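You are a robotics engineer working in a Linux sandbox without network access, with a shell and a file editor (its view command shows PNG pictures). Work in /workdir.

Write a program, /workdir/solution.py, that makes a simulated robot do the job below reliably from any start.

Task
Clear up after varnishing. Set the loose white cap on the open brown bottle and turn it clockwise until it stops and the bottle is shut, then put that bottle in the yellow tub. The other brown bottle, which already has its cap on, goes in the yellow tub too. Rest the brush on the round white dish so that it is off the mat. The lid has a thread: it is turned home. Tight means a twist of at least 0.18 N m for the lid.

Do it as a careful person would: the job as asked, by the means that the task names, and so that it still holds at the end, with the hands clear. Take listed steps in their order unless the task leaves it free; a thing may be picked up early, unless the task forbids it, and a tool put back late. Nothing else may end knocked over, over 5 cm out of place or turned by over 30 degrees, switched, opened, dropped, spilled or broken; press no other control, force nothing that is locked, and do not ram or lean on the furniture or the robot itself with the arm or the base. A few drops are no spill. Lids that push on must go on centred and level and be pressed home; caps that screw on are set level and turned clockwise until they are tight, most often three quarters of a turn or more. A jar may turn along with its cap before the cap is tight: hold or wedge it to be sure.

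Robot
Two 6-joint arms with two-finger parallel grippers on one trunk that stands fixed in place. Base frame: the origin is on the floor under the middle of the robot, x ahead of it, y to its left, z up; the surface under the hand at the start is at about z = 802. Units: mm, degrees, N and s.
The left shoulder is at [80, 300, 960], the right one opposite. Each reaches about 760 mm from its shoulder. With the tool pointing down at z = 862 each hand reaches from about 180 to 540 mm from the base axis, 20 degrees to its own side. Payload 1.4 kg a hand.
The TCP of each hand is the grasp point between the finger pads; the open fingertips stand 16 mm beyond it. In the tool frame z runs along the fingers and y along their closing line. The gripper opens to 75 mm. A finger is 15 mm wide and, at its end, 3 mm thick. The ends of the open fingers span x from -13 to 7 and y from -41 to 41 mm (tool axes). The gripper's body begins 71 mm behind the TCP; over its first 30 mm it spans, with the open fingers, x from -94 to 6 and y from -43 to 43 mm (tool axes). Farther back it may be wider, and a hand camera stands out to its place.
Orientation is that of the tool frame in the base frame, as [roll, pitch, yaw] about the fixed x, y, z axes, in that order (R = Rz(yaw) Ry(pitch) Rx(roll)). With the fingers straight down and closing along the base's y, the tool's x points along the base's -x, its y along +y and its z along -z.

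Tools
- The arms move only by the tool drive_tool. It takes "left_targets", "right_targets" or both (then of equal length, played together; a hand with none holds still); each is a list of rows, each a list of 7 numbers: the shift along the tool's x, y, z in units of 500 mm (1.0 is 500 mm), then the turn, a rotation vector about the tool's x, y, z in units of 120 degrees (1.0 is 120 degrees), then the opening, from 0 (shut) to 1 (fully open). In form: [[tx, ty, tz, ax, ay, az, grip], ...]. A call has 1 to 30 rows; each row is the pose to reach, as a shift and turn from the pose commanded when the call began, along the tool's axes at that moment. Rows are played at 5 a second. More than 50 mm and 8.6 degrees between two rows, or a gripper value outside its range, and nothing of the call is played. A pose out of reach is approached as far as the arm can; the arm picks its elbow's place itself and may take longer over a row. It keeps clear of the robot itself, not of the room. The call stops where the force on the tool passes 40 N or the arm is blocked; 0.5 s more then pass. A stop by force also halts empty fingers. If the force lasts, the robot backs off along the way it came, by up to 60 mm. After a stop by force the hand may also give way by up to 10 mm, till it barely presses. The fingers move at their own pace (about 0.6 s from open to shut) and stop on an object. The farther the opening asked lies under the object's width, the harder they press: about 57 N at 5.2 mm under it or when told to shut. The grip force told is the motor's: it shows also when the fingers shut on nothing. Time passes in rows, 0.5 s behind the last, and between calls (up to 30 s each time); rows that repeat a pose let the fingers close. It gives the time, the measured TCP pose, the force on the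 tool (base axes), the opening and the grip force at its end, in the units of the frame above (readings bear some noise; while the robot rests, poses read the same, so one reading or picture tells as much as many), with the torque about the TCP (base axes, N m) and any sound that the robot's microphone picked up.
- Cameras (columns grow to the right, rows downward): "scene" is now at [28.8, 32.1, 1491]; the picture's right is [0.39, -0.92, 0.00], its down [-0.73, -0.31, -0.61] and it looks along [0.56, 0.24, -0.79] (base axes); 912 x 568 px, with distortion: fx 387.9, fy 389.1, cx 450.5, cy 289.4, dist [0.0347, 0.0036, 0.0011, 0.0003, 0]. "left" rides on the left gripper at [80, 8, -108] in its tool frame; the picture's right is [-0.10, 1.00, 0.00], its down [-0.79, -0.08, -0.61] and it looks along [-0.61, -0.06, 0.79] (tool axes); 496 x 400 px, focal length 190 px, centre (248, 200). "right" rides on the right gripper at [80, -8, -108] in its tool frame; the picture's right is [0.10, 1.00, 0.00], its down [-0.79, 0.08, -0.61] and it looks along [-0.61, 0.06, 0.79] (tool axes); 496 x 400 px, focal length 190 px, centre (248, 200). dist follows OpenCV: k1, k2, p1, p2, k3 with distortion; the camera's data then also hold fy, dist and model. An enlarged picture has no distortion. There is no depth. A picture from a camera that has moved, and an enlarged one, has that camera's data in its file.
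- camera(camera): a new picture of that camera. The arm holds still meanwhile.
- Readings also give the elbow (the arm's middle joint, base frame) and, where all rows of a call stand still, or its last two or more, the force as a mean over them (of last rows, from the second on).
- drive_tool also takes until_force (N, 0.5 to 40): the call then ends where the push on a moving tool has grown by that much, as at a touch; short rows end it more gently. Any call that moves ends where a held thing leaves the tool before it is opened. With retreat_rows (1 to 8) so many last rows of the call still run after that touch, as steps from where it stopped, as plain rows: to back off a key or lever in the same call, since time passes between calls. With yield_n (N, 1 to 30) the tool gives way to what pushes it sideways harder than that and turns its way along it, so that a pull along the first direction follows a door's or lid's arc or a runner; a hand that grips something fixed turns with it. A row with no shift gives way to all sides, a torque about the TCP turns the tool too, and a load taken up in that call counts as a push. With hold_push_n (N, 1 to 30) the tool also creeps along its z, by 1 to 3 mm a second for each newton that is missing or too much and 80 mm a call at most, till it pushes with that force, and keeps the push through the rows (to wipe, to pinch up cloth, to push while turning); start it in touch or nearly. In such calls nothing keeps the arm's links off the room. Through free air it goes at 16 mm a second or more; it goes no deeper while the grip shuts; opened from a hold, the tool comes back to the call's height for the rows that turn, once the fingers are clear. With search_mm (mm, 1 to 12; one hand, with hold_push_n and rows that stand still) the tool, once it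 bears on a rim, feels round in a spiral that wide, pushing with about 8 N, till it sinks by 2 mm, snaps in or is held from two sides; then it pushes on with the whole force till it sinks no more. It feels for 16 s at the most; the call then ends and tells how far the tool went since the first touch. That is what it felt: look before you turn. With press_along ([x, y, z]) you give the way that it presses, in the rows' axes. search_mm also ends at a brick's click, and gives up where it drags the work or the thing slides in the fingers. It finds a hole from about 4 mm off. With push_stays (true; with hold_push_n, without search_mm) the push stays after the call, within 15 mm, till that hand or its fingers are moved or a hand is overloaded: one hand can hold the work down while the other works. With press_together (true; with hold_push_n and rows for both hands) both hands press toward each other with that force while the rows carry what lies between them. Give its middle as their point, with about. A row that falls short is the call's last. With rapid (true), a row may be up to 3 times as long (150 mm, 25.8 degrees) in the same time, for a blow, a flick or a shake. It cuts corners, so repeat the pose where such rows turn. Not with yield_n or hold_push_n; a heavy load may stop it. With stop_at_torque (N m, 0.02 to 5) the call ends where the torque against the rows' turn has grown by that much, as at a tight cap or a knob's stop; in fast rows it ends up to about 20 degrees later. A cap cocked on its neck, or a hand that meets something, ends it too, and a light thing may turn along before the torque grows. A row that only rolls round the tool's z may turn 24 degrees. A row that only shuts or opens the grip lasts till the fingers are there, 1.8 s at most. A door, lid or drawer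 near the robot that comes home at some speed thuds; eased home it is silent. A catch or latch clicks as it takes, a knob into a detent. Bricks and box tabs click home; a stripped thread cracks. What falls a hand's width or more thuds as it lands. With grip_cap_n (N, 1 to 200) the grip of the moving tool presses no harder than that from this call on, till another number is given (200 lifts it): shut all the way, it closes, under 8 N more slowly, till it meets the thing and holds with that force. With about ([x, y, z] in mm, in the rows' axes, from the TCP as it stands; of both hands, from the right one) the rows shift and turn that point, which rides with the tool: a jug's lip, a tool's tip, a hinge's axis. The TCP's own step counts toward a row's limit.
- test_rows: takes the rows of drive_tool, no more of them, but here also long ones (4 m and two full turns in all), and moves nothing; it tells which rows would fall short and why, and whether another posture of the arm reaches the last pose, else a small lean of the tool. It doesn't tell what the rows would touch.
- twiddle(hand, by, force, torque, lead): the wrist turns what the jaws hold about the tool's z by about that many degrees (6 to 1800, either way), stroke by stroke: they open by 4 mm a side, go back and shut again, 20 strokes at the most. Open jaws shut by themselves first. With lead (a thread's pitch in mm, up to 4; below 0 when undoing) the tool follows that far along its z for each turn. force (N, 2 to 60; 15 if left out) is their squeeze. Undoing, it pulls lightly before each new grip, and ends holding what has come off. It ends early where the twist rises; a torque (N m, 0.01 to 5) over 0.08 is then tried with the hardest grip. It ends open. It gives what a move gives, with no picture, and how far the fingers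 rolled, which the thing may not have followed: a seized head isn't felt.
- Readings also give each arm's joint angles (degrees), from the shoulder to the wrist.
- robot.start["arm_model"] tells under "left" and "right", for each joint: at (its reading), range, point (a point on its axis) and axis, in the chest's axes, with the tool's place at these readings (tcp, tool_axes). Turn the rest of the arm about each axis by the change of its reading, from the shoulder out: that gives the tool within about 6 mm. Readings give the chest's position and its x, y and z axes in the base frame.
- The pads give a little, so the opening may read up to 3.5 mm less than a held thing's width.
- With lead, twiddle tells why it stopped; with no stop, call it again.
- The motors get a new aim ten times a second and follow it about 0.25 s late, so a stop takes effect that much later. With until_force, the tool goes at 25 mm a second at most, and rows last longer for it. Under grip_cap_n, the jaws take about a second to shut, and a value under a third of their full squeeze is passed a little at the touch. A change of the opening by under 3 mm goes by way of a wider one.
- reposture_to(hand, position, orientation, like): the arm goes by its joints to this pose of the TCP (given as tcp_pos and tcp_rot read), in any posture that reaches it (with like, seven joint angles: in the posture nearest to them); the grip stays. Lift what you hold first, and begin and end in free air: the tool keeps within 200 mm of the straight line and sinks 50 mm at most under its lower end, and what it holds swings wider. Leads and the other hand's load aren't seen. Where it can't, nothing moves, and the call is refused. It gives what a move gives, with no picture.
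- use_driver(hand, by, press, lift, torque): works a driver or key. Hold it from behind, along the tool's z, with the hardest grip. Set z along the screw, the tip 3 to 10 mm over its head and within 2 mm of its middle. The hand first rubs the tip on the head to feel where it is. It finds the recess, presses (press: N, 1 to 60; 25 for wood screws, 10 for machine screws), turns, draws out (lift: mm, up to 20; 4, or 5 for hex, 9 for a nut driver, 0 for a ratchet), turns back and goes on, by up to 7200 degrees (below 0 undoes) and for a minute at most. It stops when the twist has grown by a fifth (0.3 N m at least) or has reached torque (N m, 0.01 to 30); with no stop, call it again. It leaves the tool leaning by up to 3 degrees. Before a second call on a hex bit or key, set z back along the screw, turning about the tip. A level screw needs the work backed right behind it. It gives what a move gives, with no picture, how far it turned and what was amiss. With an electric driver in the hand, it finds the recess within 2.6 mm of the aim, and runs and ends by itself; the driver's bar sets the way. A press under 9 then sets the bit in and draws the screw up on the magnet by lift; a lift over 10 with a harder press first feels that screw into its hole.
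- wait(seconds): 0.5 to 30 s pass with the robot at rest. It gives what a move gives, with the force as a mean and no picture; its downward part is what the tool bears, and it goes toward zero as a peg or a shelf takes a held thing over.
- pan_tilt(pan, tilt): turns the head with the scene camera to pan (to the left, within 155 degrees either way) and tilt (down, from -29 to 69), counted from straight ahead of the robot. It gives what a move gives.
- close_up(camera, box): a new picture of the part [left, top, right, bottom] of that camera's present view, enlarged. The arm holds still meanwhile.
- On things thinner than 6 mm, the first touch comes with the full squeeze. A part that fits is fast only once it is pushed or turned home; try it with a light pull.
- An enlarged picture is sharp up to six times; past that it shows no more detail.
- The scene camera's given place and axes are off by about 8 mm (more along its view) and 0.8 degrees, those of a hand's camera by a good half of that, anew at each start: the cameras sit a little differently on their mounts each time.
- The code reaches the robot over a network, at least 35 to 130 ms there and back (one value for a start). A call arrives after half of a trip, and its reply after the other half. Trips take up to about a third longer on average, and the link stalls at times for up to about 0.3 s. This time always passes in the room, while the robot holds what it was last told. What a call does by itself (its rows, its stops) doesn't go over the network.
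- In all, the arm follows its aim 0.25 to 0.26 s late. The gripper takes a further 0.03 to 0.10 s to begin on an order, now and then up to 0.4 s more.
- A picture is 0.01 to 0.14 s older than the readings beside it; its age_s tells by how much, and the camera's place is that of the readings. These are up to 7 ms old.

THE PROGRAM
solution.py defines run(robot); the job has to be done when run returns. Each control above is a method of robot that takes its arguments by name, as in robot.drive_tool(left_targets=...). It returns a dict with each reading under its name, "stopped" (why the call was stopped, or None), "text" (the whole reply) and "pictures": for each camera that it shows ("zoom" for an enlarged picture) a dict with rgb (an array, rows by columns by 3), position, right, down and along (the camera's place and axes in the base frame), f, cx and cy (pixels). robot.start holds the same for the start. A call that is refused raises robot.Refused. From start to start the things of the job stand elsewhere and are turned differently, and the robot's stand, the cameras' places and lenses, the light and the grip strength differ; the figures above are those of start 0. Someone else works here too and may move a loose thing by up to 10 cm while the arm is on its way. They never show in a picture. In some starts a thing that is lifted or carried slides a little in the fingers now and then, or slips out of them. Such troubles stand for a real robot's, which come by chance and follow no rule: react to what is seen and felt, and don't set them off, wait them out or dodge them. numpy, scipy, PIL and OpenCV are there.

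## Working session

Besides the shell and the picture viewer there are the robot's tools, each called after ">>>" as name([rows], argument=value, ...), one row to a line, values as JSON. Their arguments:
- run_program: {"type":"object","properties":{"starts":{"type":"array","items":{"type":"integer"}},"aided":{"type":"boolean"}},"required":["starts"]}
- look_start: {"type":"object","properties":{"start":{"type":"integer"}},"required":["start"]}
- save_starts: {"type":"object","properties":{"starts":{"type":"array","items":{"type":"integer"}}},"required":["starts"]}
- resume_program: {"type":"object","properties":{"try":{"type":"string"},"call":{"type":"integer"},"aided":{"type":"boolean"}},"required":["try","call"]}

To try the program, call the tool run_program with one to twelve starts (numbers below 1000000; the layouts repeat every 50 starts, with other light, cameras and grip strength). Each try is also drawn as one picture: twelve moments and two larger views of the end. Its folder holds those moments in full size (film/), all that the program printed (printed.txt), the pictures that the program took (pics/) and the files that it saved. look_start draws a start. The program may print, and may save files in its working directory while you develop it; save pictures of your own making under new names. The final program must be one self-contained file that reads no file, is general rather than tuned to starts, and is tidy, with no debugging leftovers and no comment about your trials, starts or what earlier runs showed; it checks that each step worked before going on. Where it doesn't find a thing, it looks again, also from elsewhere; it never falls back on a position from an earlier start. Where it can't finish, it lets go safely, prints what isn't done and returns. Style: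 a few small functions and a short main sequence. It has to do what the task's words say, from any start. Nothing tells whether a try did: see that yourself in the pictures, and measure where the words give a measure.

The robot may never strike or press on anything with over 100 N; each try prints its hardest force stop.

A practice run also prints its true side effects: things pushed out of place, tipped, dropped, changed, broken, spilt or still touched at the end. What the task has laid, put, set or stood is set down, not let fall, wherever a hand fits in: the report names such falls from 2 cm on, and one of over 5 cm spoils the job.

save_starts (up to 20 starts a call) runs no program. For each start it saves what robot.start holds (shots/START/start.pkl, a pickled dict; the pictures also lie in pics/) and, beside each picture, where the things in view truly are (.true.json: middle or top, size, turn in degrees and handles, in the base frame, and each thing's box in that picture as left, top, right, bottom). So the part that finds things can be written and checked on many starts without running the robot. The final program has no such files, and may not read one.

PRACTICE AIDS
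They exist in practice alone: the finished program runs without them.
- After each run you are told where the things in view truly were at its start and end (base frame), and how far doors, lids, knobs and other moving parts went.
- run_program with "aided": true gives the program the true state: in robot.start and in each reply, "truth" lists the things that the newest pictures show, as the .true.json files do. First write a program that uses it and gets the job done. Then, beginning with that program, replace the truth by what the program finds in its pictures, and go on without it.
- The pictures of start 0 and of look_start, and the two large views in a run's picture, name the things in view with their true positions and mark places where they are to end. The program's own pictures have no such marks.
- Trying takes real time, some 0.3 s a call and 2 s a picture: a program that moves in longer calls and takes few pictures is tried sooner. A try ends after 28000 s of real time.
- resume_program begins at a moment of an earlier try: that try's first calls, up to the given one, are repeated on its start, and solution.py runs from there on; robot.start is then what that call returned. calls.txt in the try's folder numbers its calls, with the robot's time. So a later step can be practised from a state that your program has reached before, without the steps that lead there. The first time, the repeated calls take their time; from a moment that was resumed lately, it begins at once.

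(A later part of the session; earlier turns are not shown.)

```bash
cd /workdir && cat runs/03[345]_start*/dbg.txt | cut -c1-200
```

```text
/workdir/runs/030_start30/over.pkl
   load cap (array([ 0.67,  0.39,  0.65, -0.83, -0.24, -0.  ]), np.float64(0.9407173133548632))
   slid 0.43
   aim: bottle [-0.01  0.08 -0.34]
   settled 1 [-0.55  0.19 -1.17 -0.   -0.18]
low believed foot [-5.97  0.35  1.56] cap [402.0, -224.0, 883.0] [872.0, 893.0] 20 bottle [408.0, -218.0, 839.0] [801.0, 877.0] 0 68.0 Fz 0.0
slid believed foot [1.7  0.24 0.96] cap [407.0, -219.0, 883.0] [872.0, 893.0] 20 bottle [408.0, -218.0, 840.0] [801.0, 878.0] 0 68.0 Fz -1.6
15 0 believed foot [2.07 0.68 0.8 ] cap [408.0, -218.0, 883.0] [874.0, 892.0] 15 bottle [408.0, -218.0, 840.0] [801.0, 878.0] 1 68.0 Fz -0.5
11 0 believed foot [2.12 0.84 0.08] cap [408.0, -217.0, 883.0] [874.0, 891.0] 11 bottle [408.0, -218.0, 840.0] [801.0, 878.0] 0 68.0 Fz -1.3
8 0 believed foot [ 1.48  0.97 -1.13] cap [407.0, -217.0, 882.0] [874.0, 889.0] 8 bottle [408.0, -218.0, 840.0] [801.0, 878.0] 0 68.0 Fz -0.9
5 0 believed foot [ 2.23 -0.05 -0.35] cap [409.0, -217.0, 883.0] [876.0, 889.0] 4 bottle [409.0, -215.0, 840.0] [801.0, 879.0] 2 69.0 Fz -0.9
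2.5 0 believed foot [ 2.68  0.96 -1.84] cap [408.0, -216.0, 881.0] [875.0, 887.0] 2 bottle [409.0, -214.0, 840.0] [801.0, 878.0] 1 69.0 Fz -1.0
0 0 believed foot [ 2.09  1.56 -2.94] cap [408.0, -215.0, 880.0] [875.0, 886.0] 1 bottle [408.0, -216.0, 841.0] [803.0, 880.0] 1 68.0 Fz -1.4
0 1 believed foot [ 2.11  0.19 -2.62] cap [408.0, -215.0, 880.0] [875.0, 886.0] 1 bottle [409.0, -216.0, 841.0] [803.0, 880.0] 1 68.0 Fz -2.4
0 2 believed foot [ 2.84  0.17 -2.21] cap [409.0, -215.0, 881.0] [875.0, 887.0] 1 bottle [409.0, -216.0, 842.0] [803.0, 881.0] 1 68.0 Fz -1.4
0 3 believed foot [ 2.58 -0.4  -2.9 ] cap [409.0, -215.0, 880.0] [875.0, 886.0] 1 bottle [409.0, -216.0, 841.0] [803.0, 880.0] 1 68.0 Fz 1.0
0 4 believed foot [ 2.89  1.02 -4.5 ] cap [409.0, -215.0, 879.0] [873.0, 885.0] 1 bottle [409.0, -216.0, 840.0] [801.0, 878.0] 1 68.0 Fz 1.8
0 5 believed foot [ 2.24 -0.05 -4.7 ] cap [409.0, -215.0, 879.0] [873.0, 885.0] 1 bottle [409.0, -216.0, 840.0] [801.0, 878.0] 1 68.0 Fz 1.5
   hook (0, 0, 0) [ 2.24 -0.05 -4.7 ]
/workdir/runs/021_start26/over.pkl
   load cap (array([-2.69,  0.82,  0.4 , -1.01,  1.34, -0.01]), np.float64(0.9375))
   slid 0.61
   aim: bottle [ 0.22 -1.84  0.55]
   settled 1 [-0.07 -0.07 -0.44 -0.08 -0.29]
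low believed foot [-5.83 -0.31  2.26] cap [510.0, -301.0, 885.0] [875.0, 895.0] 21 bottle [519.0, -297.0, 839.0] [801.0, 877.0] 0 36.0 Fz 1.4
slid believed foot [3.13 0.44 2.83] cap [519.0, -299.0, 886.0] [876.0, 896.0] 21 bottle [520.0, -297.0, 840.0] [801.0, 878.0] 1 36.0 Fz -0.2
15 0 believed foot [1.86 0.36 0.75] cap [518.0, -300.0, 884.0] [875.0, 893.0] 16 bottle [519.0, -297.0, 840.0] [801.0, 878.0] 1 36.0 Fz 0.8
11 0 believed foot [2.52 0.51 0.69] cap [519.0, -299.0, 884.0] [876.0, 892.0] 12 bottle [520.0, -297.0, 840.0] [801.0, 878.0] 1 36.0 Fz -0.4
8 0 believed foot [2.1  1.02 0.8 ] cap [519.0, -299.0, 884.0] [877.0, 892.0] 9 bottle [519.0, -297.0, 840.0] [801.0, 878.0] 0 36.0 Fz -0.1
5 0 believed foot [ 2.4   1.04 -0.06] cap [520.0, -298.0, 884.0] [877.0, 891.0] 6 bottle [519.0, -297.0, 840.0] [801.0, 878.0] 0 36.0 Fz -0.1
2.5 0 believed foot [ 1.82  0.1  -0.37] cap [520.0, -299.0, 884.0] [877.0, 890.0] 4 bottle [519.0, -297.0, 840.0] [801.0, 878.0] 0 36.0 Fz -0.2
0 0 believed foot [ 2.16  0.8  -0.61] cap [521.0, -298.0, 883.0] [878.0, 889.0] 1 bottle [519.0, -297.0, 839.0] [801.0, 877.0] 0 36.0 Fz -1.1
0 1 believed foot [ 1.48 -1.29 -1.05] cap [520.0, -298.0, 883.0] [877.0, 889.0] 1 bottle [519.0, -297.0, 839.0] [801.0, 877.0] 0 36.0 Fz -0.7
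0 2 believed foot [ 3.57  0.13 -0.75] cap [522.0, -298.0, 883.0] [877.0, 889.0] 1 bottle [519.0, -297.0, 839.0] [801.0, 877.0] 0 36.0 Fz 0.5
0 3 believed foot [ 3.62 -0.78 -1.25] cap [522.0, -298.0, 883.0] [877.0, 889.0] 1 bottle [519.0, -297.0, 839.0] [801.0, 878.0] 0 36.0 Fz 1.6
0 4 believed foot [ 5.19 -0.11 -0.95] cap [523.0, -298.0, 883.0] [877.0, 889.0] 1 bottle [520.0, -297.0, 840.0] [801.0, 878.0] 1 36.0 Fz 2.7
0 5 believed foot [ 5.25 -2.42 -0.72] cap [524.0, -298.0, 884.0] [878.0, 890.0] 2 bottle [520.0, -297.0, 840.0] [801.0, 878.0] 1 35.0 Fz 3.5
   hook (0, 0, 0) [ 5.25 -2.42 -0.72]
/workdir/runs/021_start12/over.pkl
   load cap (array([-2.78,  1.01,  0.17,  0.58,  1.18, -0.  ]), np.float64(0.9270919635459818))
   slid 0.39
   aim: bottle [ 0.2  -1.94 -0.33]
   settled 1 [-0.12  0.5  -0.6  -0.04  0.11]
low believed foot [-5.26  0.47  2.18] cap [517.0, -141.0, 882.0] [872.0, 892.0] 21 bottle [520.0, -136.0, 840.0] [801.0, 878.0] 0 -159.0 Fz 0.9
slid believed foot [1.91 1.58 2.05] cap [521.0, -136.0, 883.0] [873.0, 893.0] 21 bottle [521.0, -135.0, 840.0] [801.0, 879.0] 2 -159.0 Fz -0.3
15 0 believed foot [1.82 0.98 1.45] cap [521.0, -136.0, 883.0] [874.0, 891.0] 16 bottle [521.0, -135.0, 840.0] [801.0, 878.0] 1 -159.0 Fz -0.3
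11 0 believed foot [1.71 1.54 0.81] cap [521.0, -136.0, 882.0] [874.0, 890.0] 12 bottle [520.0, -135.0, 840.0] [801.0, 878.0] 1 -159.0 Fz -0.2
8 0 believed foot [2.5  2.01 0.02] cap [521.0, -134.0, 882.0] [874.0, 889.0] 9 bottle [520.0, -135.0, 840.0] [801.0, 878.0] 1 -159.0 Fz -0.1
5 0 believed foot [1.36 1.22 0.31] cap [521.0, -136.0, 882.0] [875.0, 889.0] 6 bottle [520.0, -136.0, 840.0] [801.0, 878.0] 0 -159.0 Fz -1.4
2.5 0 believed foot [2.48 0.92 0.6 ] cap [521.0, -134.0, 882.0] [876.0, 889.0] 3 bottle [520.0, -135.0, 840.0] [801.0, 878.0] 1 -159.0 Fz 0.3
0 0 believed foot [ 2.19  1.75 -0.48] cap [521.0, -134.0, 882.0] [876.0, 887.0] 1 bottle [520.0, -135.0, 840.0] [801.0, 878.0] 1 -159.0 Fz 1.0
0 1 believed foot [ 1.39  0.69 -0.85] cap [521.0, -135.0, 881.0] [876.0, 887.0] 1 bottle [520.0, -136.0, 840.0] [801.0, 878.0] 0 -159.0 Fz -0.1
0 2 believed foot [ 2.41  0.3  -1.83] cap [522.0, -135.0, 880.0] [875.0, 886.0] 1 bottle [521.0, -135.0, 840.0] [801.0, 878.0] 1 -159.0 Fz -1.5
0 3 believed foot [ 1.63 -0.02 -3.24] cap [521.0, -134.0, 879.0] [873.0, 884.0] 1 bottle [521.0, -134.0, 840.0] [801.0, 878.0] 0 -159.0 Fz 1.7
0 4 believed foot [ 2.54  1.07 -3.53] cap [521.0, -134.0, 878.0] [873.0, 884.0] 1 bottle [521.0, -134.0, 839.0] [801.0, 878.0] 0 -159.0 Fz 3.4
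0 5 believed foot [ 1.73 -0.2  -3.75] cap [522.0, -134.0, 878.0] [873.0, 884.0] 1 bottle [522.0, -134.0, 839.0] [801.0, 878.0] 0 -159.0 Fz 4.7
   hook (0, 0, 0) [ 1.73 -0.2  -3.75]
```

```bash
cd /workdir && ls && wc -l src/*.py && cat build.sh && cat exp/head.py && cat src/a_geometry.py src/c_robot.py
```

```text
__pycache__
an.py
build.sh
capviews.pkl
dbg.sh
dev.py
ed.py
exp
lib0.py
mont.py
o1.txt
o2.txt
off.py
p1.py
p2.py
p3.py
p4.py
p5.py
pics
runs
scan.py
shots
solution.py
src
src_017
src_020
src_021
src_024
start0
summ.py
summ2.py
t1.py
t10.py
t11.py
t12.py
t13.py
t14.py
t15.py
t16.py
t17.py
t18.py
t19.py
t2.py
t20.py
t21.py
t22.py
t23.py
t24.py
t25.py
t26.py
t27.py
t28.py
t29.py
t3.py
t30.py
t31.py
t32.py
t33.py
t34.py
t35.py
t36.py
t37.py
t38.py
t39.py
t4.py
t40.py
t41.py
t42.py
t43.py
t44.py
t45.py
t46.py
t47.py
t48.py
t49.py
t5.py
t50.py
t51.py
t52.py
t53.py
t54.py
t55.py
t56.py
t57.py
t58.py
t6.py
t7.py
t8.py
t9.py
v
vis0.py
  101 src/a_geometry.py
  281 src/b_vision.py
  230 src/c_robot.py
  258 src/d_sensing.py
  194 src/e_planning.py
  376 src/f_skills.py
   65 src/g_main.py
 1505 total
#!/bin/bash
# build.sh [dev tail file]
cd /workdir
python3 - "$@" <<'P'
import glob,sys
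parts=[open(f).read().rstrip('\n') for f in sorted(glob.glob('src/*.py'))]
parts+=[open(f).read().rstrip('\n') for f in sys.argv[1:]]
open('solution.py','w').write('\n\n\n'.join(parts)+'\n')
P
python3 -c "import ast;ast.parse(open('/workdir/solution.py').read())" && wc -l solution.py
import sys, pickle, time
sys.path.insert(0, '/workdir')
import dev
np.set_printoptions(precision=2, suppress=True, linewidth=220)


def save_state(cell, name):
    pickle.dump((cell.belief.__dict__, cell.things, (cell.ground, cell.tight, cell.right_limit), [(a.sent, a.opening, a.load) for a in cell.arms]), open(name + '.pkl', 'wb'))
    print('STATE', name, 'after call', cell.robot.n)


def load_state(cell, path):
    b, cell.things, (cell.ground, cell.tight, cell.right_limit), arms = pickle.load(open(path, 'rb'))
    cell.belief.__dict__.update(b)
    for a, x in zip(cell.arms, arms):
        a.sent, a.opening, a.load = x


def show(arm, tag=''):
    q = arm.joints()
    print(f"{tag:10s} t{arm.cell.now['clock']:.1f} pose", arm.pose(), 'lag', solve_joints(arm.base, arm.sent) - q, 'F', arm.read('wrist_force'), 'M', arm.read('wrist_torque'),
          'gap', arm.read('finger_gap'), arm.cell.now['stopped'] or '', [l for l in arm.cell.now['text'].split('\n') if not l.startswith(('left', 'right', 'chest', 'head', 'clock'))] or '')


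def truth(cell, camera='scene', box=None):
    r = cell.call('close_up', camera=camera, box=box) if box else cell.call('camera', camera=camera)
    for t in r.get('truth', []):
        if t['name'] in ('lid', 'varnish bottle'):
            print('    ', t['name'], t['size'], t['centre'], 'yaw', t['yaw'], 'tilt', t['tilt'], t['foot_top_z'], {k: v for k, v in t.items() if k not in ('name', 'size', 'centre', 'yaw', 'tilt', 'foot_top_z', 'box')} or '')
    return r


_print, _dbg = print, open('dbg.txt', 'w')


def print(*a, **k):
    _print(*a, **k, file=_dbg, flush=True)
    if a and str(a[0]).startswith(('Trouble', 'Not done')):
        _print(*[str(x)[:150] for x in a])
"""Clear up after varnishing: cap the open bottle, put both bottles in the tub, rest the brush on the dish.

Lengths are in mm and angles in degrees. A frame is a 4 x 4 matrix in the base frame. A hand's pose is
[x, y, z, heading, tilt]: its closing line is level, and its fingers lean by tilt toward the heading.
"""
import collections
import itertools

import cv2
import numpy as np
from numpy.linalg import inv, norm
from scipy.optimize import least_squares
from scipy.spatial.transform import Rotation

TABLE = 801.0


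class Trouble(Exception):
    """A step did not work."""


# ---------------------------------------------------------------- frames

def shift(x, y=0.0, z=0.0):
    frame = np.eye(4)
    frame[:3, 3] = x, y, z
    return frame


def turn(axis, angle):
    c, s = np.cos(np.radians(angle)), np.sin(np.radians(angle))
    i, j = {'x': (1, 2), 'y': (2, 0), 'z': (0, 1)}[axis]
    frame = np.eye(4)
    frame[i, i], frame[i, j], frame[j, i], frame[j, j] = c, -s, s, c
    return frame


def nudge(change):
    """The frame of a shift (first three numbers) and a rotation vector (last three)."""
    frame = shift(*change[:3])
    frame[:3, :3] = cv2.Rodrigues(np.radians(change[3:]))[0]
    return frame


def as_change(frame):
    return np.r_[frame[:3, 3], Rotation.from_matrix(frame[:3, :3]).as_rotvec(degrees=True)]


def apply(frame, points):
    return np.asarray(points) @ frame[:3, :3].T + frame[:3, 3]


def bearing(vector):
    return np.degrees(np.arctan2(vector[1], vector[0]))


def wrap(angle):
    return (angle + 180) % 360 - 180


def tool_frame(pose):
    return shift(*pose[:3]) @ turn('z', pose[3]) @ turn('y', 180 - pose[4])


def tool_pose(frame):
    heading = wrap(bearing(frame[:, 1]) - 90)
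    fingers = (turn('z', -heading) @ frame)[:, 2]
    return np.array([*frame[:3, 3], heading, bearing([-fingers[2], fingers[0]])])


# ---------------------------------------------------------------- the arm's geometry

SHOULDER, UPPER_ARM, FOREARM, WRIST, HAND = 20.0, 264.0, 252.2, 73.9, (44.0, 0.0, 166.4)
JOINT_LOW = np.array([-145, -85, 3, -72, -86, -116])
JOINT_HIGH = np.array([145, 115, 159, 100, 86, 116])
JOINT_AXES = 'zyyyxz'
LINKS = [shift(SHOULDER), shift(0, 0, UPPER_ARM), shift(0, 0, FOREARM), shift(0, 0, WRIST), np.eye(4), shift(*HAND)]


def chain(base, joints):
    """The frames of the six joints and of the tool."""
    frames = [base]
    for axis, angle, link in zip(JOINT_AXES, joints, LINKS):
        frames.append(frames[-1] @ turn(axis, angle) @ link)
    return frames


def solve_joints(base, tool):
    """Joint angles for a tool frame; out of reach, the elbow comes out straight."""
    wrist = apply(tool, np.negative(HAND)) - base[:3, 3]
    swing = bearing(wrist)
    axes = turn('z', -swing) @ tool
    pitch = np.arctan2(axes[0, 2], axes[2, 2]) % (2 * np.pi)
    out = np.hypot(*wrist[:2]) - SHOULDER - WRIST * np.sin(pitch)
    up = wrist[2] - WRIST * np.cos(pitch)
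    elbow = np.arccos(np.clip((out ** 2 + up ** 2 - UPPER_ARM ** 2 - FOREARM ** 2) / (2 * UPPER_ARM * FOREARM), -1, 1))
    lift = np.arctan2(out, up) - np.arctan2(FOREARM * np.sin(elbow), UPPER_ARM + FOREARM * np.cos(elbow))
    rest = [lift, elbow, pitch - lift - elbow, -np.arcsin(axes[1, 2]), np.arctan2(axes[1, 0], axes[1, 1])]
    return np.array([swing, *np.degrees(rest)])


# ---------------------------------------------------------------- what is known, and how well

class Belief:
    """A joint estimate (mean and covariance) of the robot's own errors and of the things' places."""

    def __init__(self):
        self.slots, self.mean, self.cov = {}, np.zeros(0), np.zeros((0, 0))

    def __getitem__(self, name):
        return self.mean[self.slots[name]]

    def assume(self, name, values, doubt):
        if name not in self.slots:
            self.slots[name] = len(self.mean) + np.arange(len(doubt))
            self.mean, self.cov = np.pad(self.mean, (0, len(doubt))), np.pad(self.cov, (0, len(doubt)))
        slots = self.slots[name]
        self.mean[slots] = values
        self.cov[slots] = self.cov[:, slots] = 0
        self.cov[slots, slots] = np.square(doubt)

    def learn(self, names, misfit, limit=30):
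        """Adjust the named estimates till misfit() is least, unless that would be too great a surprise."""
        def errors(change):
            self.mean = before + gain @ change
            return np.r_[misfit(), change]

        before, slots = self.mean, np.concatenate([self.slots[name] for name in names])
        gain = self.cov[:, slots] @ inv(np.linalg.cholesky(self.cov[np.ix_(slots, slots)])).T
        fit = least_squares(errors, np.zeros(len(slots)), method='lm', max_nfev=200)
        if 2 * fit.cost > limit:
            self.mean = before
            return False
        self.mean = before + gain @ fit.x
        self.cov = self.cov + gain @ (inv(fit.jac.T @ fit.jac) - np.eye(len(slots))) @ gain.T
        return True


# ---------------------------------------------------------------- the robot

class Eye:
    """A camera whose given place is corrected by what has been learnt of its errors."""

    def __init__(self, cell, name):
        self.cell, self.name = cell, name

    def look(self):
        return View(self.cell.call('camera', camera=self.name)['pictures'][self.name], self)

    def zoom(self, view, points, room=1.5):
        """An enlarged picture of the points, which the plain view shows."""
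        pixels = view.project(points)
        half = np.clip((room * np.ptp(pixels, axis=0) / view.size).max(), 1 / 6, 0.8) * view.size / 2
        centre = np.clip((pixels.min(0) + pixels.max(0)) / 2, half, view.size - half)
        box = np.round(np.r_[centre - half, centre + half]).astype(int).tolist()
        return View(self.cell.call('close_up', camera=self.name, box=box)['pictures']['zoom'], self)


class Head(Eye):
    def true_frame(self, given):
        pan, tilt = self.cell.now['head pan, tilt']
        mount = shift(*given[:3, 3]) @ turn('z', pan) @ turn('y', tilt)
        return mount @ nudge(self.cell.belief['scene']) @ inv(mount) @ given


FRICTION = np.array([0.22, 0.65, 0.35, 0.25, 0.17, 0.33])
PLAY = np.array([0.05, 0.12, 0.12, 0.15, 0.12, 0.3])
STIFFNESS = np.radians([80, 80, 80, 10, 10, 10])
SAG = np.array([0.0, 0.5, 0.8])
HAND_CAMERA = shift(80, 0, -108)


class Arm(Eye):
    """An arm that is told true poses: it allows for its joints' offsets, sag and friction."""

    def __init__(self, cell, side):
        super().__init__(cell, side)
        self.sign = 1 if side == 'left' else -1
        self.base = shift(60, 300 * self.sign, 960)
        self.sent, self.opening, self.load = self.read_frame(), 1.0, None

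    def read(self, what):
        return np.array(self.cell.now[f'{self.name}_{what}'])

    def read_frame(self):
        frame = shift(*self.read('tcp_pos'))
        frame[:3, :3] = Rotation.from_euler('xyz', self.read('tcp_rot'), degrees=True).as_matrix()
        return frame

    def joints(self):
        return solve_joints(self.base, self.read_frame())

    def aim(self):
        return solve_joints(self.base, self.sent)

    def joint_errors(self, joints):
        errors = self.cell.belief[self.name]
        return errors[:6] + np.r_[0, (SAG + errors[6:9]) * np.sin(np.radians(np.cumsum(joints[1:4]))), 0, 0]

    def frame(self):
        """Where the tool truly is."""
        joints = self.joints()
        return chain(self.base, joints + self.joint_errors(joints))[-1]

    def pose(self):
        return tool_pose(self.frame())

    def true_frame(self, given):
        mount = HAND_CAMERA @ nudge(self.cell.belief[self.name][9:]) @ inv(HAND_CAMERA)
        return self.frame() @ mount @ inv(self.read_frame()) @ given

    def joints_for(self, frame):
        """The joint readings at which the tool truly has that frame."""
        joints = solve_joints(self.base, frame)
        return joints - self.joint_errors(joints - self.joint_errors(joints))

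    def polar(self, pose):
        """A pose as [radius, swing, z, heading against the swing, tilt] about the shoulder."""
        away = pose[:2] - self.base[:2, 3]
        return np.array([norm(away), bearing(away), pose[2], wrap(pose[3] - bearing(away)), pose[4]])

    def unpolar(self, polar):
        place = apply(self.base @ turn('z', polar[1]), [polar[0], 0, 0])
        return np.array([*place[:2], polar[2], polar[1] + polar[3], polar[4]])

    def give(self, joints, push):
        """How far the aim must lie beyond these joint angles for the tool to push down with that force."""
        frames = chain(self.base, joints)
        torques = [frame[:3, 'xyz'.index(axis)] @ np.cross(frames[-1][:3, 3] - frame[:3, 3], [0, 0, -push]) / 1000
                   for axis, frame in zip(JOINT_AXES, frames)]
        return torques / STIFFNESS

    def rest(self):
        """Make the pose that the arm has the commanded one."""
        self.sent = self.read_frame()
        self.cell.call('reposture_to', hand=self.name, position=self.read('tcp_pos').tolist(),
                       orientation=self.read('tcp_rot').tolist(), like=self.read('joint angles').tolist())

    def send(self, frames):
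        """Play one row for each tool frame, and check that the arm has followed."""
        rows = [[*(as_change(inv(self.sent) @ f) / np.repeat([500, 120], 3)).tolist(), self.opening] for f in frames]
        reply = self.cell.call('drive_tool', **{self.name + '_targets': rows})
        self.sent = frames[-1]
        astray = norm((self.sent - self.read_frame())[:3, 3]) > 70
        if reply['stopped']:
            self.sent = self.read_frame()
        elif astray or 'out of reach' in reply['text']:
            print('   RESYNC', astray, reply['text'])  # DEV
            self.rest()
        if astray or reply['stopped']:
            raise Trouble(f"the {self.name} arm did not get there: {reply['stopped'] or 'it fell short'}")

    def play(self, aims, step):
        """Drive through these joint aims by up to step mm a row, starting and ending softly."""
        aims = np.array([self.aim(), *np.clip(aims, JOINT_LOW, JOINT_HIGH)])
        frames = [chain(self.base, aim)[-1] for aim in aims]
        moves = [as_change(inv(a) @ b) for a, b in zip(frames, frames[1:])]
        way = np.cumsum([0] + [max(norm(move[:3]), 6 * norm(move[3:]), 1e-6) / step for move in moves])
        calls = int(way[-1] / 13) + 1
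        times = np.linspace(0, 1, int(1.9 * way[-1] / calls) + 4)[1:]
        for call in range(calls):
            marks = (call + times ** 3 * (10 - 15 * times + 6 * times ** 2)) * way[-1] / calls
            self.send([chain(self.base, aim)[-1] for aim in np.transpose([np.interp(marks, way, a) for a in aims.T])])

    def go(self, *poses, step=45, push=0):
        """Move through the poses, each joint aimed ahead by its friction; push is a downward force to keep up."""
        corners = [self.polar(np.asarray(pose, float)) for pose in (self.pose(), *poses)]
        way = [self.unpolar(p) for a, b in zip(corners, corners[1:]) for p in np.linspace(a, b, 13)[1:]]
        joints = np.array([self.joints()] + [self.joints_for(tool_frame(pose)) for pose in way])
        aims, slack = [], np.zeros(6)
        for before, after in zip(joints, joints[1:]):
            slack = np.clip(slack + (after - before) / PLAY, -1, 1)
            aims.append(after + slack * FRICTION + self.give(after, push))
        self.play(aims, step)

    def settle(self, pose, within=1.5):
        """Go slowly to the pose, then urge on the joints that stick short of it, unless the hand rests on something."""
        self.go(pose, step=12)
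        goal = self.joints_for(tool_frame(pose))
        urge = (self.aim() - goal) / FRICTION
        for tries in range(12):
            if norm((self.pose() - pose)[:3] * (1, 1, 0.6)) < within or self.read('wrist_force')[2] > 7:
                break
            left = goal - self.joints()
            way = np.sign(left) * (np.abs(left) > PLAY)
            urge = np.clip(np.where(way * urge > 0, urge + 0.3 * way, 0.6 * way), -2.5, 2.5)
            self.send([chain(self.base, np.clip(goal + urge * FRICTION, JOINT_LOW, JOINT_HIGH))[-1]])
        print('   settled', tries, self.pose() - pose)  # DEV
        if norm((self.pose() - pose)[:3]) > 8:
            raise Trouble(f'the {self.name} arm does not get where it should')

    def relax(self):
        """Stop pushing on whatever the hand touches."""
        self.play([self.joints()], 12)

    def dip(self, depth, push):
        """Sink from the shoulder alone, so that the other joints add no sideways error."""
        joints = self.joints()
        joints[1] += np.degrees(depth / (self.polar(self.pose())[0] - SHOULDER)) + FRICTION[1]
        self.play([joints, joints + self.give(joints, push)], 6)

    def grip(self, gap):
        """Open or shut the fingers to that gap and return the gap that they keep."""
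        self.opening = gap / 75
        self.send([self.sent] * 2)
        return float(self.read('finger_gap'))


class Cell:
    """The robot, its latest readings and what is known of the things."""

    def __init__(self, robot):
        self.robot, self.now = robot, robot.start
        self.tight, self.tub_drawn, self.setbacks = False, False, 0
        self.head, self.arms = Head(self, 'scene'), [Arm(self, 'right'), Arm(self, 'left')]
        self.forget()

    def forget(self):
        self.belief, self.things, self.ground, self.right_limit = Belief(), {}, [], -np.inf
        self.belief.assume('scene', 0, [8, 6, 6, 0.6, 0.6, 0.6])
        for arm in self.arms:
            self.belief.assume(arm.name, 0, [0.5, 1.5, 1.5, 2, 2, 2.3, 0.5, 0.4, 0.3, 4, 4, 4, 0.4, 0.4, 0.4])

    def call(self, tool, **arguments):
        try:
            reply = getattr(self.robot, tool)(**arguments)
        except self.robot.Refused as refusal:
            raise Trouble(f'{tool} was refused: {refusal}') from refusal
        if 'head pan, tilt' in reply:
            self.now = reply
        return reply
```

```bash
cd /workdir && cat src/f_skills.py
```

```text
# ---------------------------------------------------------------- carrying things

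CRUISE, NEAR, TUB_REACH = TABLE + 98, 12, 728


def up(pose, height):
    return pose + np.array([0, 0, height, 0, 0])


def aloft(arm, pose):
    """The pose, at the height where the hand and its load pass over everything on the mat."""
    points = hand_points(0) if arm.load is None else np.vstack([hand_points(0), skin(*arm.load)])
    return up(pose, CRUISE - apply(tool_frame(pose), points)[:, 2].min())


def rise(arm):
    pose = arm.pose()
    if pose[2] < aloft(arm, pose)[2] - 8:
        arm.go(aloft(arm, pose), step=25)


def travel(arm, pose):
    rise(arm)
    glide(arm, aloft(arm, pose))


def glance(cell, name, arm):
    """The thing's frame as the hand's camera shows it about where it was, or else as the head's does, or None."""
    found = find(cell, arm.look(), name)
    if not found or apart(name, found[2], cell.things[name]) > 3 * NEAR:
        found = find(cell, cell.head.look(), name)
    if found: print(f'   {found[1].eye.name} sees {name} at', found[2][:3, 3], 'was', cell.things[name][:3, 3])  # DEV
    return found and found[2]


def sight(cell, name, arm):
    """The thing's frame; if the arm hides it, the arm goes out of the way for a look."""
    seen = glance(cell, name, arm)
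    if seen is None:
        pose = arm.pose()
        park(arm)
        seen = glance(cell, name, arm)
        if seen is None:
            raise Trouble(f'the {name} is not to be seen')
        travel(arm, pose)
    return seen


def placed_as(frame, start):
    """The start frame, brought to where the round thing's frame is."""
    return shift(*(frame - start)[:3, 3]) @ start


def follow(cell, name, seen, frame):
    """Note where the thing was seen; return the frame that goes with it anew, or None if it is far from where it was."""
    before = cell.things[name]
    note(cell, name, seen)
    if apart(name, seen, before) < NEAR:
        return (seen if name in HEADINGS else placed_as(seen, before)) @ inv(before) @ frame
    return None


def approach(cell, arm, name, frame, held, hover):
    """Come down to hover mm over the frame, which goes with the thing; return it anew, or None if that was moved."""
    for checked in (False, True):
        travel(arm, holding(frame, held))
        frame = follow(cell, name, sight(cell, name, arm), frame)
        if frame is None:
            return None
        arm.go(up(holding(frame, held), hover), step=25)
        for eye in () if checked else (arm, cell.head):
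            found = find(cell, eye.look(), name)
            if found: print(f'   low: {eye.name} sees {name} at', found[2][:3, 3], 'was', cell.things[name][:3, 3])  # DEV
            if found and apart(name, found[2], cell.things[name]) < NEAR:
                return follow(cell, name, found[2], frame) if eye is arm and name != 'brush' else frame
    return frame


def close_on(cell, arm, name, frame, width):
    """Shut the fingers on the thing, which has that frame, and note how it sits in the hand."""
    held = inv(arm.frame()) @ frame
    gap = arm.grip(0)
    if not width - 6 < gap < width + 3:
        raise Trouble(f'the fingers missed the {name}')
    held[1, 3] = 0
    arm.load = name, held
    cell.things.pop(name, None)


def pick(cell, name):
    for needed in (name, HOMES[name]):
        if needed not in cell.things:
            raise Trouble(f'the {needed} is not to be found')
    for _ in range(4):
        starts = [(0, cell.things[name])]
        arm, held, width, start = plan_grip(cell, name, cell.arms, starts if name in HEADINGS else turned(starts))
        clear_way(cell, arm)
        arm.grip(width + 24)
        start = approach(cell, arm, name, start, held, 22)
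        if start is not None:
            arm.settle(holding(start, held))
            arm.relax()
            show(arm, 'at ' + name)  # DEV
            close_on(cell, arm, name, start, width)
            rise(arm)
            show(arm, 'lifted')  # DEV
            return arm
    raise Trouble(f'the {name} does not stay put')


def bring(cell, arm):
    """Carry the load over its home; return the frame to give it there, or None if that is out of reach."""
    name, held = arm.load
    for _ in range(4):
        cost, goal = goal_finder(cell, name, True)(arm, held, arm.read('finger_gap'))
        if cost > 15:
            return None
        goal = approach(cell, arm, HOMES[name], goal, held, 62 if HOMES[name] == 'tub' else 16)
        if goal is not None:
            return goal
    raise Trouble(f'the {HOMES[name]} does not stay put')


def set_down(cell, arm, goal):
    name, held = arm.load
    arm.go(up(holding(goal, held), 14), step=20)
    arm.settle(up(holding(goal, held), 3))
    arm.dip(4, 1)
    show(arm, 'set')  # DEV
    cell.things[name] = shift(0, 0, (goal - arm.frame() @ held)[2, 3]) @ arm.frame() @ held
    arm.load = None
    arm.grip(arm.read('finger_gap') + 15)
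    rise(arm)


def set_aside(cell, arm):
    name, held = arm.load
    _, goal = goal_finder(cell, name, False)(arm, held, arm.read('finger_gap'))
    if goal is None:
        raise Trouble(f'there is no free place for the {name}')
    travel(arm, holding(goal, held))
    set_down(cell, arm, goal)


def stand_up(cell, name):
    """Stand a fallen bottle up by its cap; if need be, first lay it where a hand can do that."""
    for _ in range(3):
        arm = pick(cell, name)
        if arm.pose()[4] < 0:
            arm.load = FALLEN[name], arm.load[1] @ LYING
            return set_aside(cell, arm)
        set_aside(cell, arm)
    raise Trouble(f'the {name} cannot be stood up')


def fetch(cell, name):
    """Get the thing into a hand over its home, by way of the mat if need be; return the arm and the goal."""
    for _ in range(3):
        arm = next((arm for arm in cell.arms if arm.load), None) or pick(cell, name)
        goal = bring(cell, arm)
        if goal is not None:
            return arm, goal
        set_aside(cell, arm)
    raise Trouble(f'the {name} cannot be brought to the {HOMES[name]}')


def draw_tub_in(cell, arm, goal):
    """Where the tub stands too far off for both bottles, draw it in a little with the first; return whether it did."""
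    tub = cell.things['tub']
    pull = min(norm((tub - nearest_arm(cell, tub).base)[:2, 3]) - TUB_REACH, 30)
    if pull < 5 or cell.tub_drawn or any(at_home(cell, name) for name in BOTTLES):
        return False
    back = (arm.base - tub)[:2, 3] / norm((arm.base - tub)[:2, 3])
    gap = next(way for way in range(99) if distance(apply(shift(*back * way) @ goal, [0, 0, 30]), 'tub', tub) < 19)
    cell.tub_drawn = True
    for way, step in ((0, 20), (gap + pull, 8), (gap + pull - 8, 8)):
        arm.go(up(holding(shift(*back * way) @ goal, arm.load[1]), 14), step=step)
    print('   pull', pull, 'gap', gap)  # DEV
    cell.things['tub'] = shift(*back * pull) @ tub
    return True


def put_away(cell, name):
    arm, goal = fetch(cell, name)
    if name in BOTTLES and draw_tub_in(cell, arm, goal):
        arm, goal = fetch(cell, name)
    set_down(cell, arm, goal)


# ---------------------------------------------------------------- shutting the bottle

CAP_FOOT = 69
FIRM, TIGHT, STROKE = 0.3, 0.55, 110
BODY_HOLD, TURNING_HOLD, BACK = hold(17, 85), hold(CAP_FOOT + 1.5, 0), shift(-55)
BESIDE = ((0, 0, 0), (1.5, 0, 0), (0, 0, -1.2), (-2, 0, 0), (1, 1.5, 0), (1, -1.5, 0))


def close_look(arm, *things):
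    return arm.zoom(arm.look(), np.vstack([skin(name, frame) for name, frame in things]), 1.3)


def check_load(arm, close, shape):
    """Measure how the load now sits in the fingers, since it may have slid; return whether it was seen."""
    name, held = arm.load
    seen = spot(close, shape, arm.frame() @ held, 8, 3, lean=4, least=0.35)
    print('   load', name, None if seen is None else (as_change(inv(arm.frame() @ held) @ seen), quality(close, shape, seen)))  # DEV
    if seen is not None:
        arm.load = name, inv(arm.frame()) @ seen
    return seen is not None


def aim_cap(cell, arm):
    """Measure, in one enlarged picture, how the cap sits in the fingers and where the bottle stands."""
    bottle = cell.things['open bottle']
    close = close_look(arm, ('open bottle', bottle), ('cap', arm.frame() @ arm.load[1]))
    seen = check_load(arm, close, 'held cap')
    slid = min(norm(as_change(inv(held) @ arm.load[1]) / (8, 8, 4, 7, 7, 99)) for held, _ in grips('cap', True))
    print(f'   slid {slid:.2f}')  # DEV
    if not seen or slid > 1:
        raise Trouble('the cap sits badly in the fingers')
    bottle = spot(close, 'open bottle', bottle, 6, 3)
    if bottle is None:
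        raise Trouble('the open bottle is not under the cap')
    print('   aim: bottle', (bottle - cell.things['open bottle'])[:3, 3])  # DEV
    cell.things['open bottle'] = bottle


def hook_cap(arm, rim):
    """Dip the cap's near edge beside the neck, slide it up to the neck and tip it level; return whether it sank."""
    def pose(lean, along, depth):
        return holding(rim @ shift(along - 11, 0, -depth) @ turn('y', -lean) @ shift(11), arm.load[1])

    def sunk():
        return (rim - arm.frame() @ arm.load[1])[2, 3]

    arm.go(pose(LEAN, -5, -8), step=20)
    arm.settle(pose(LEAN, -5, 1), 1.2)
    arm.go(pose(LEAN, 3.5, 0), step=4)
    arm.go(pose(LEAN / 2, 3.5, 2), pose(0, 3, 3.5), step=10)
    print('   levelled', (inv(rim) @ arm.frame() @ arm.load[1])[:3, 3])  # DEV
    if sunk() > 0:
        arm.go(pose(0, 0.5, 7), step=4, push=1)
    return sunk() > 2.6


def seat_cap(cell, arm, goal):
    """Set the cap on the neck till it has sunk level over it; return the cap's frame."""
    for offset in BESIDE:
        arm.go(up(holding(goal, arm.load[1]), 12), step=15)
        aim_cap(cell, arm)
        goal = placed_as(cell.things['open bottle'] @ shift(0, 0, NECK), goal)
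        if hook_cap(arm, goal @ shift(*offset)):
            print('   hook', offset, (inv(goal) @ arm.frame() @ arm.load[1])[:3, 3])  # DEV
            return placed_as(arm.frame() @ arm.load[1], goal)
        print('   hook failed', offset, (inv(goal) @ arm.frame() @ arm.load[1])[:3, 3])  # DEV
    raise Trouble('the cap does not go over the neck')


def start_thread(cell, arm, cap):
    """Give the seated cap its first turn, and see that the bottle then comes up with it."""
    held, bottle = arm.load[1], cell.things.pop('open bottle')
    arm.load = 'capped bottle', held @ shift(0, 0, -CAP_FOOT - 1)
    arm.go(holding(cap, held), step=10, push=6)
    show(arm, 'pressed')  # DEV
    arm.go(*[holding(cap @ move, held) for move in FIRST_TURN], step=25, push=6)
    show(arm, 'turned')  # DEV
    arm.relax()
    bottle[:2, 3] = (arm.frame() @ held)[:2, 3]
    arm.go(up(arm.pose(), 35), step=15)
    if spot(close_look(arm, ('open bottle', bottle)), 'open bottle', bottle, 6, 3, least=0.65) is not None:
        cell.things['open bottle'], arm.load = bottle, ('cap', held)
        raise Trouble('the cap has not caught the thread')
    show(arm, 'hanging')  # DEV


def meeting_place(cell, arm, helper):
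    """The bottle's frames, as each of the two hands faces it, where they can both hold it in the air."""
    options = []
    for radius, swing in itertools.product((300, 330), (15, 20, 25, 30)):
        pose = inward(arm, (radius, swing, TABLE + 88, 0, 0))
        frame = shift(*pose[:3]) @ turn('z', pose[3])
        cost, side = best_place(cell, helper, BODY_HOLD, turned([(0, frame)]), 75, [], [BACK])
        cost += max(strain(arm, frame @ turn('z', 40 * arm.sign + part * STROKE) @ inv(TURNING_HOLD)) for part in (-0.6, 0.5))
        options.append((cost + max(400 - pose[0], 0) / 100, frame, side))
    cost, frame, side = min(options, key=lambda option: option[0])
    if cost == np.inf:
        raise Trouble('there is no room for both hands')
    return frame, side


def hold_body(cell, arm, helper, frame, side):
    """Bring the hanging bottle to that frame, and grip its body with the helper."""
    travel(arm, holding(frame, arm.load[1]))
    helper.grip(75)
    travel(helper, holding(side @ BACK, BODY_HOLD))
    helper.go(holding(side @ BACK, BODY_HOLD), step=25)
    check_load(arm, close_look(arm, ('capped bottle', arm.frame() @ arm.load[1])), 'capped bottle')
    arm.settle(holding(frame, arm.load[1]))
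    side = placed_as(arm.frame() @ arm.load[1], side)
    helper.go(holding(side @ shift(-12), BODY_HOLD), step=20)
    helper.settle(holding(side, BODY_HOLD))
    show(helper, 'helper')  # DEV
    close_on(cell, helper, 'capped bottle', side, 40)


def take_cap(cell, arm, helper, heading, held):
    """Let go of the cap and grip it anew, while the helper holds the bottle."""
    arm.load = None
    arm.grip(44)
    arm.go(up(arm.pose(), 18), step=20)
    bottle = placed_as(helper.frame() @ helper.load[1], turn('z', heading))
    arm.go(up(holding(bottle, held), 18), step=40)
    seen = spot(close_look(arm, ('capped bottle', bottle)), 'capped bottle', bottle, 10, 4, lean=2, least=0.4)
    print('   take', None if seen is None else as_change(inv(bottle) @ seen))  # DEV
    if seen is not None:
        bottle = placed_as(seen @ shift(0, 0, CAP_FOOT), bottle) @ shift(0, 0, -CAP_FOOT)
        helper.load = 'capped bottle', inv(helper.frame()) @ placed_as(bottle, helper.frame() @ helper.load[1])
    arm.settle(holding(bottle, held), 1.0)
    close_on(cell, arm, 'capped bottle', bottle, 26)


def twist(arm):
    """Turn the cap clockwise through one stroke, in smaller steps as it resists; return whether it got tight."""
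    held = arm.load[1]
    bottle, angle, torques, tight = arm.frame() @ held, 0, [0.0] * 4, False
    while not tight and angle < STROKE + 12 * (torques[-1] > FIRM):
        angle += np.clip((FIRM + 0.08 - torques[-1]) * 60, 4, 16)
        arm.go(holding(shift(0, 0, -angle / 120) @ bottle @ turn('z', -angle), held), step=60)
        torques.append(abs(arm.read('wrist_torque')[2]))
        print(f'{angle:.0f}:{torques[-1]:.2f}', end=' ')  # DEV
        tight = min(torques[-4:]) > FIRM or (torques[-1] > TIGHT and torques[-2] > FIRM)
    arm.relax()
    return tight


def hand_back(cell, arm, helper, frame):
    """Give the bottle to the hand that is to carry it on, and draw the helper away."""
    if arm.load is None or arm.pose()[4] < 5:
        take_cap(cell, arm, helper, bearing(frame[:, 0]), plan_grip(cell, 'capped bottle', [arm], [(0, frame)])[1])
    helper.load = None
    helper.grip(75)
    helper.go(tool_pose(helper.frame() @ shift(0, 0, -55)), step=25)
    park(helper)


def tighten(cell, arm):
    """Hold the bottle with the other hand and turn the cap till it is tight."""
    helper = cell.arms[1 - cell.arms.index(arm)]
    frame, side = meeting_place(cell, arm, helper)
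    hold_body(cell, arm, helper, frame, side)
    save_state(cell, 'both')  # DEV
    for _ in range(8):
        try:
            if not cell.tight:
                take_cap(cell, arm, helper, bearing(frame[:, 0]) + 40 * arm.sign + STROKE / 2, TURNING_HOLD)
                cell.tight = twist(arm)
            if cell.tight:
                return hand_back(cell, arm, helper, frame)
        except Trouble as trouble:
            print('Trouble:', trouble)
            print('   at call', cell.robot.n, cell.now['text'])  # DEV
            if helper.read('finger_gap') < 30:
                raise
    hand_back(cell, arm, helper, frame)
    raise Trouble('the cap does not get tight')


def shut_bottle(cell):
    if 'capped bottle' in cell.things:
        arm = pick(cell, 'capped bottle')
    else:
        arm, goal = fetch(cell, 'cap')
        save_state(cell, 'over')  # DEV
        start_thread(cell, arm, seat_cap(cell, arm, goal))
    save_state(cell, 'hanging')  # DEV
    tighten(cell, arm)
```

```bash
cd /workdir && cat src/g_main.py
```

```text
# ---------------------------------------------------------------- the job

def left_to_do(cell):
    things = [name for name in (*BOTTLES, 'brush') if not (at_home(cell, name) or at_home(cell, 'fallen ' + name))]
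    return ['cap'] * (not cell.tight) + things


def see_to(cell, name):
    """Do the step of the job that brings this thing home."""
    thing = 'capped bottle' if name == 'cap' else name
    if 'fallen ' + thing in cell.things:
        stand_up(cell, 'fallen ' + thing)
    if name == 'cap':
        shut_bottle(cell)
    put_away(cell, thing)


def free_hand(cell, arm):
    """Set down what this hand alone holds, open it and draw it back."""
    level = arm.pose()[4] > 78
    if arm.load and not all(arm.load for arm in cell.arms):
        if level:
            arm.load = 'fallen ' + arm.load[0], arm.load[1] @ inv(LYING)
        set_aside(cell, arm)
    arm.load = None
    arm.grip(min(arm.read('finger_gap') + 30, 75))
    if arm.pose()[4] > 78:
        arm.go(tool_pose(arm.frame() @ shift(0, 0, -55)), step=25)
    park(arm)


def let_go(cell):
    """Free both hands, the one that holds the bottle's body first."""
    for arm in sorted(cell.arms, key=lambda arm: -arm.pose()[4]):
        for _ in range(3):
            for hand in cell.arms:
                hand.load = hand.load if hand.read('finger_gap') > 8 else None
            try:
                free_hand(cell, arm)
                break
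            except Trouble as trouble:
                print('Trouble:', trouble)


def run(robot):
    robot = dev.Log(robot)  # DEV
    cell, tries = Cell(robot), collections.Counter()
    robot.cell = cell  # DEV
    for attempt in range(20):
        try:
            if not cell.ground:
                get_ready(cell)
            take_stock(cell)
            save_state(cell, f'stock{attempt}')  # DEV
            name = next((name for name in left_to_do(cell) if tries[name] < 5), None)
            if name is None:
                break
            cell.setbacks, tries[name] = tries[name], tries[name] + 1
            see_to(cell, name)
        except Trouble as trouble:
            print('Trouble:', trouble)
            print('   at call', robot.n, cell.now['text'])  # DEV
            let_go(cell)
    for name in left_to_do(cell):
        print(f'Not done: the {name} belongs at the {HOMES[name]}.')
```

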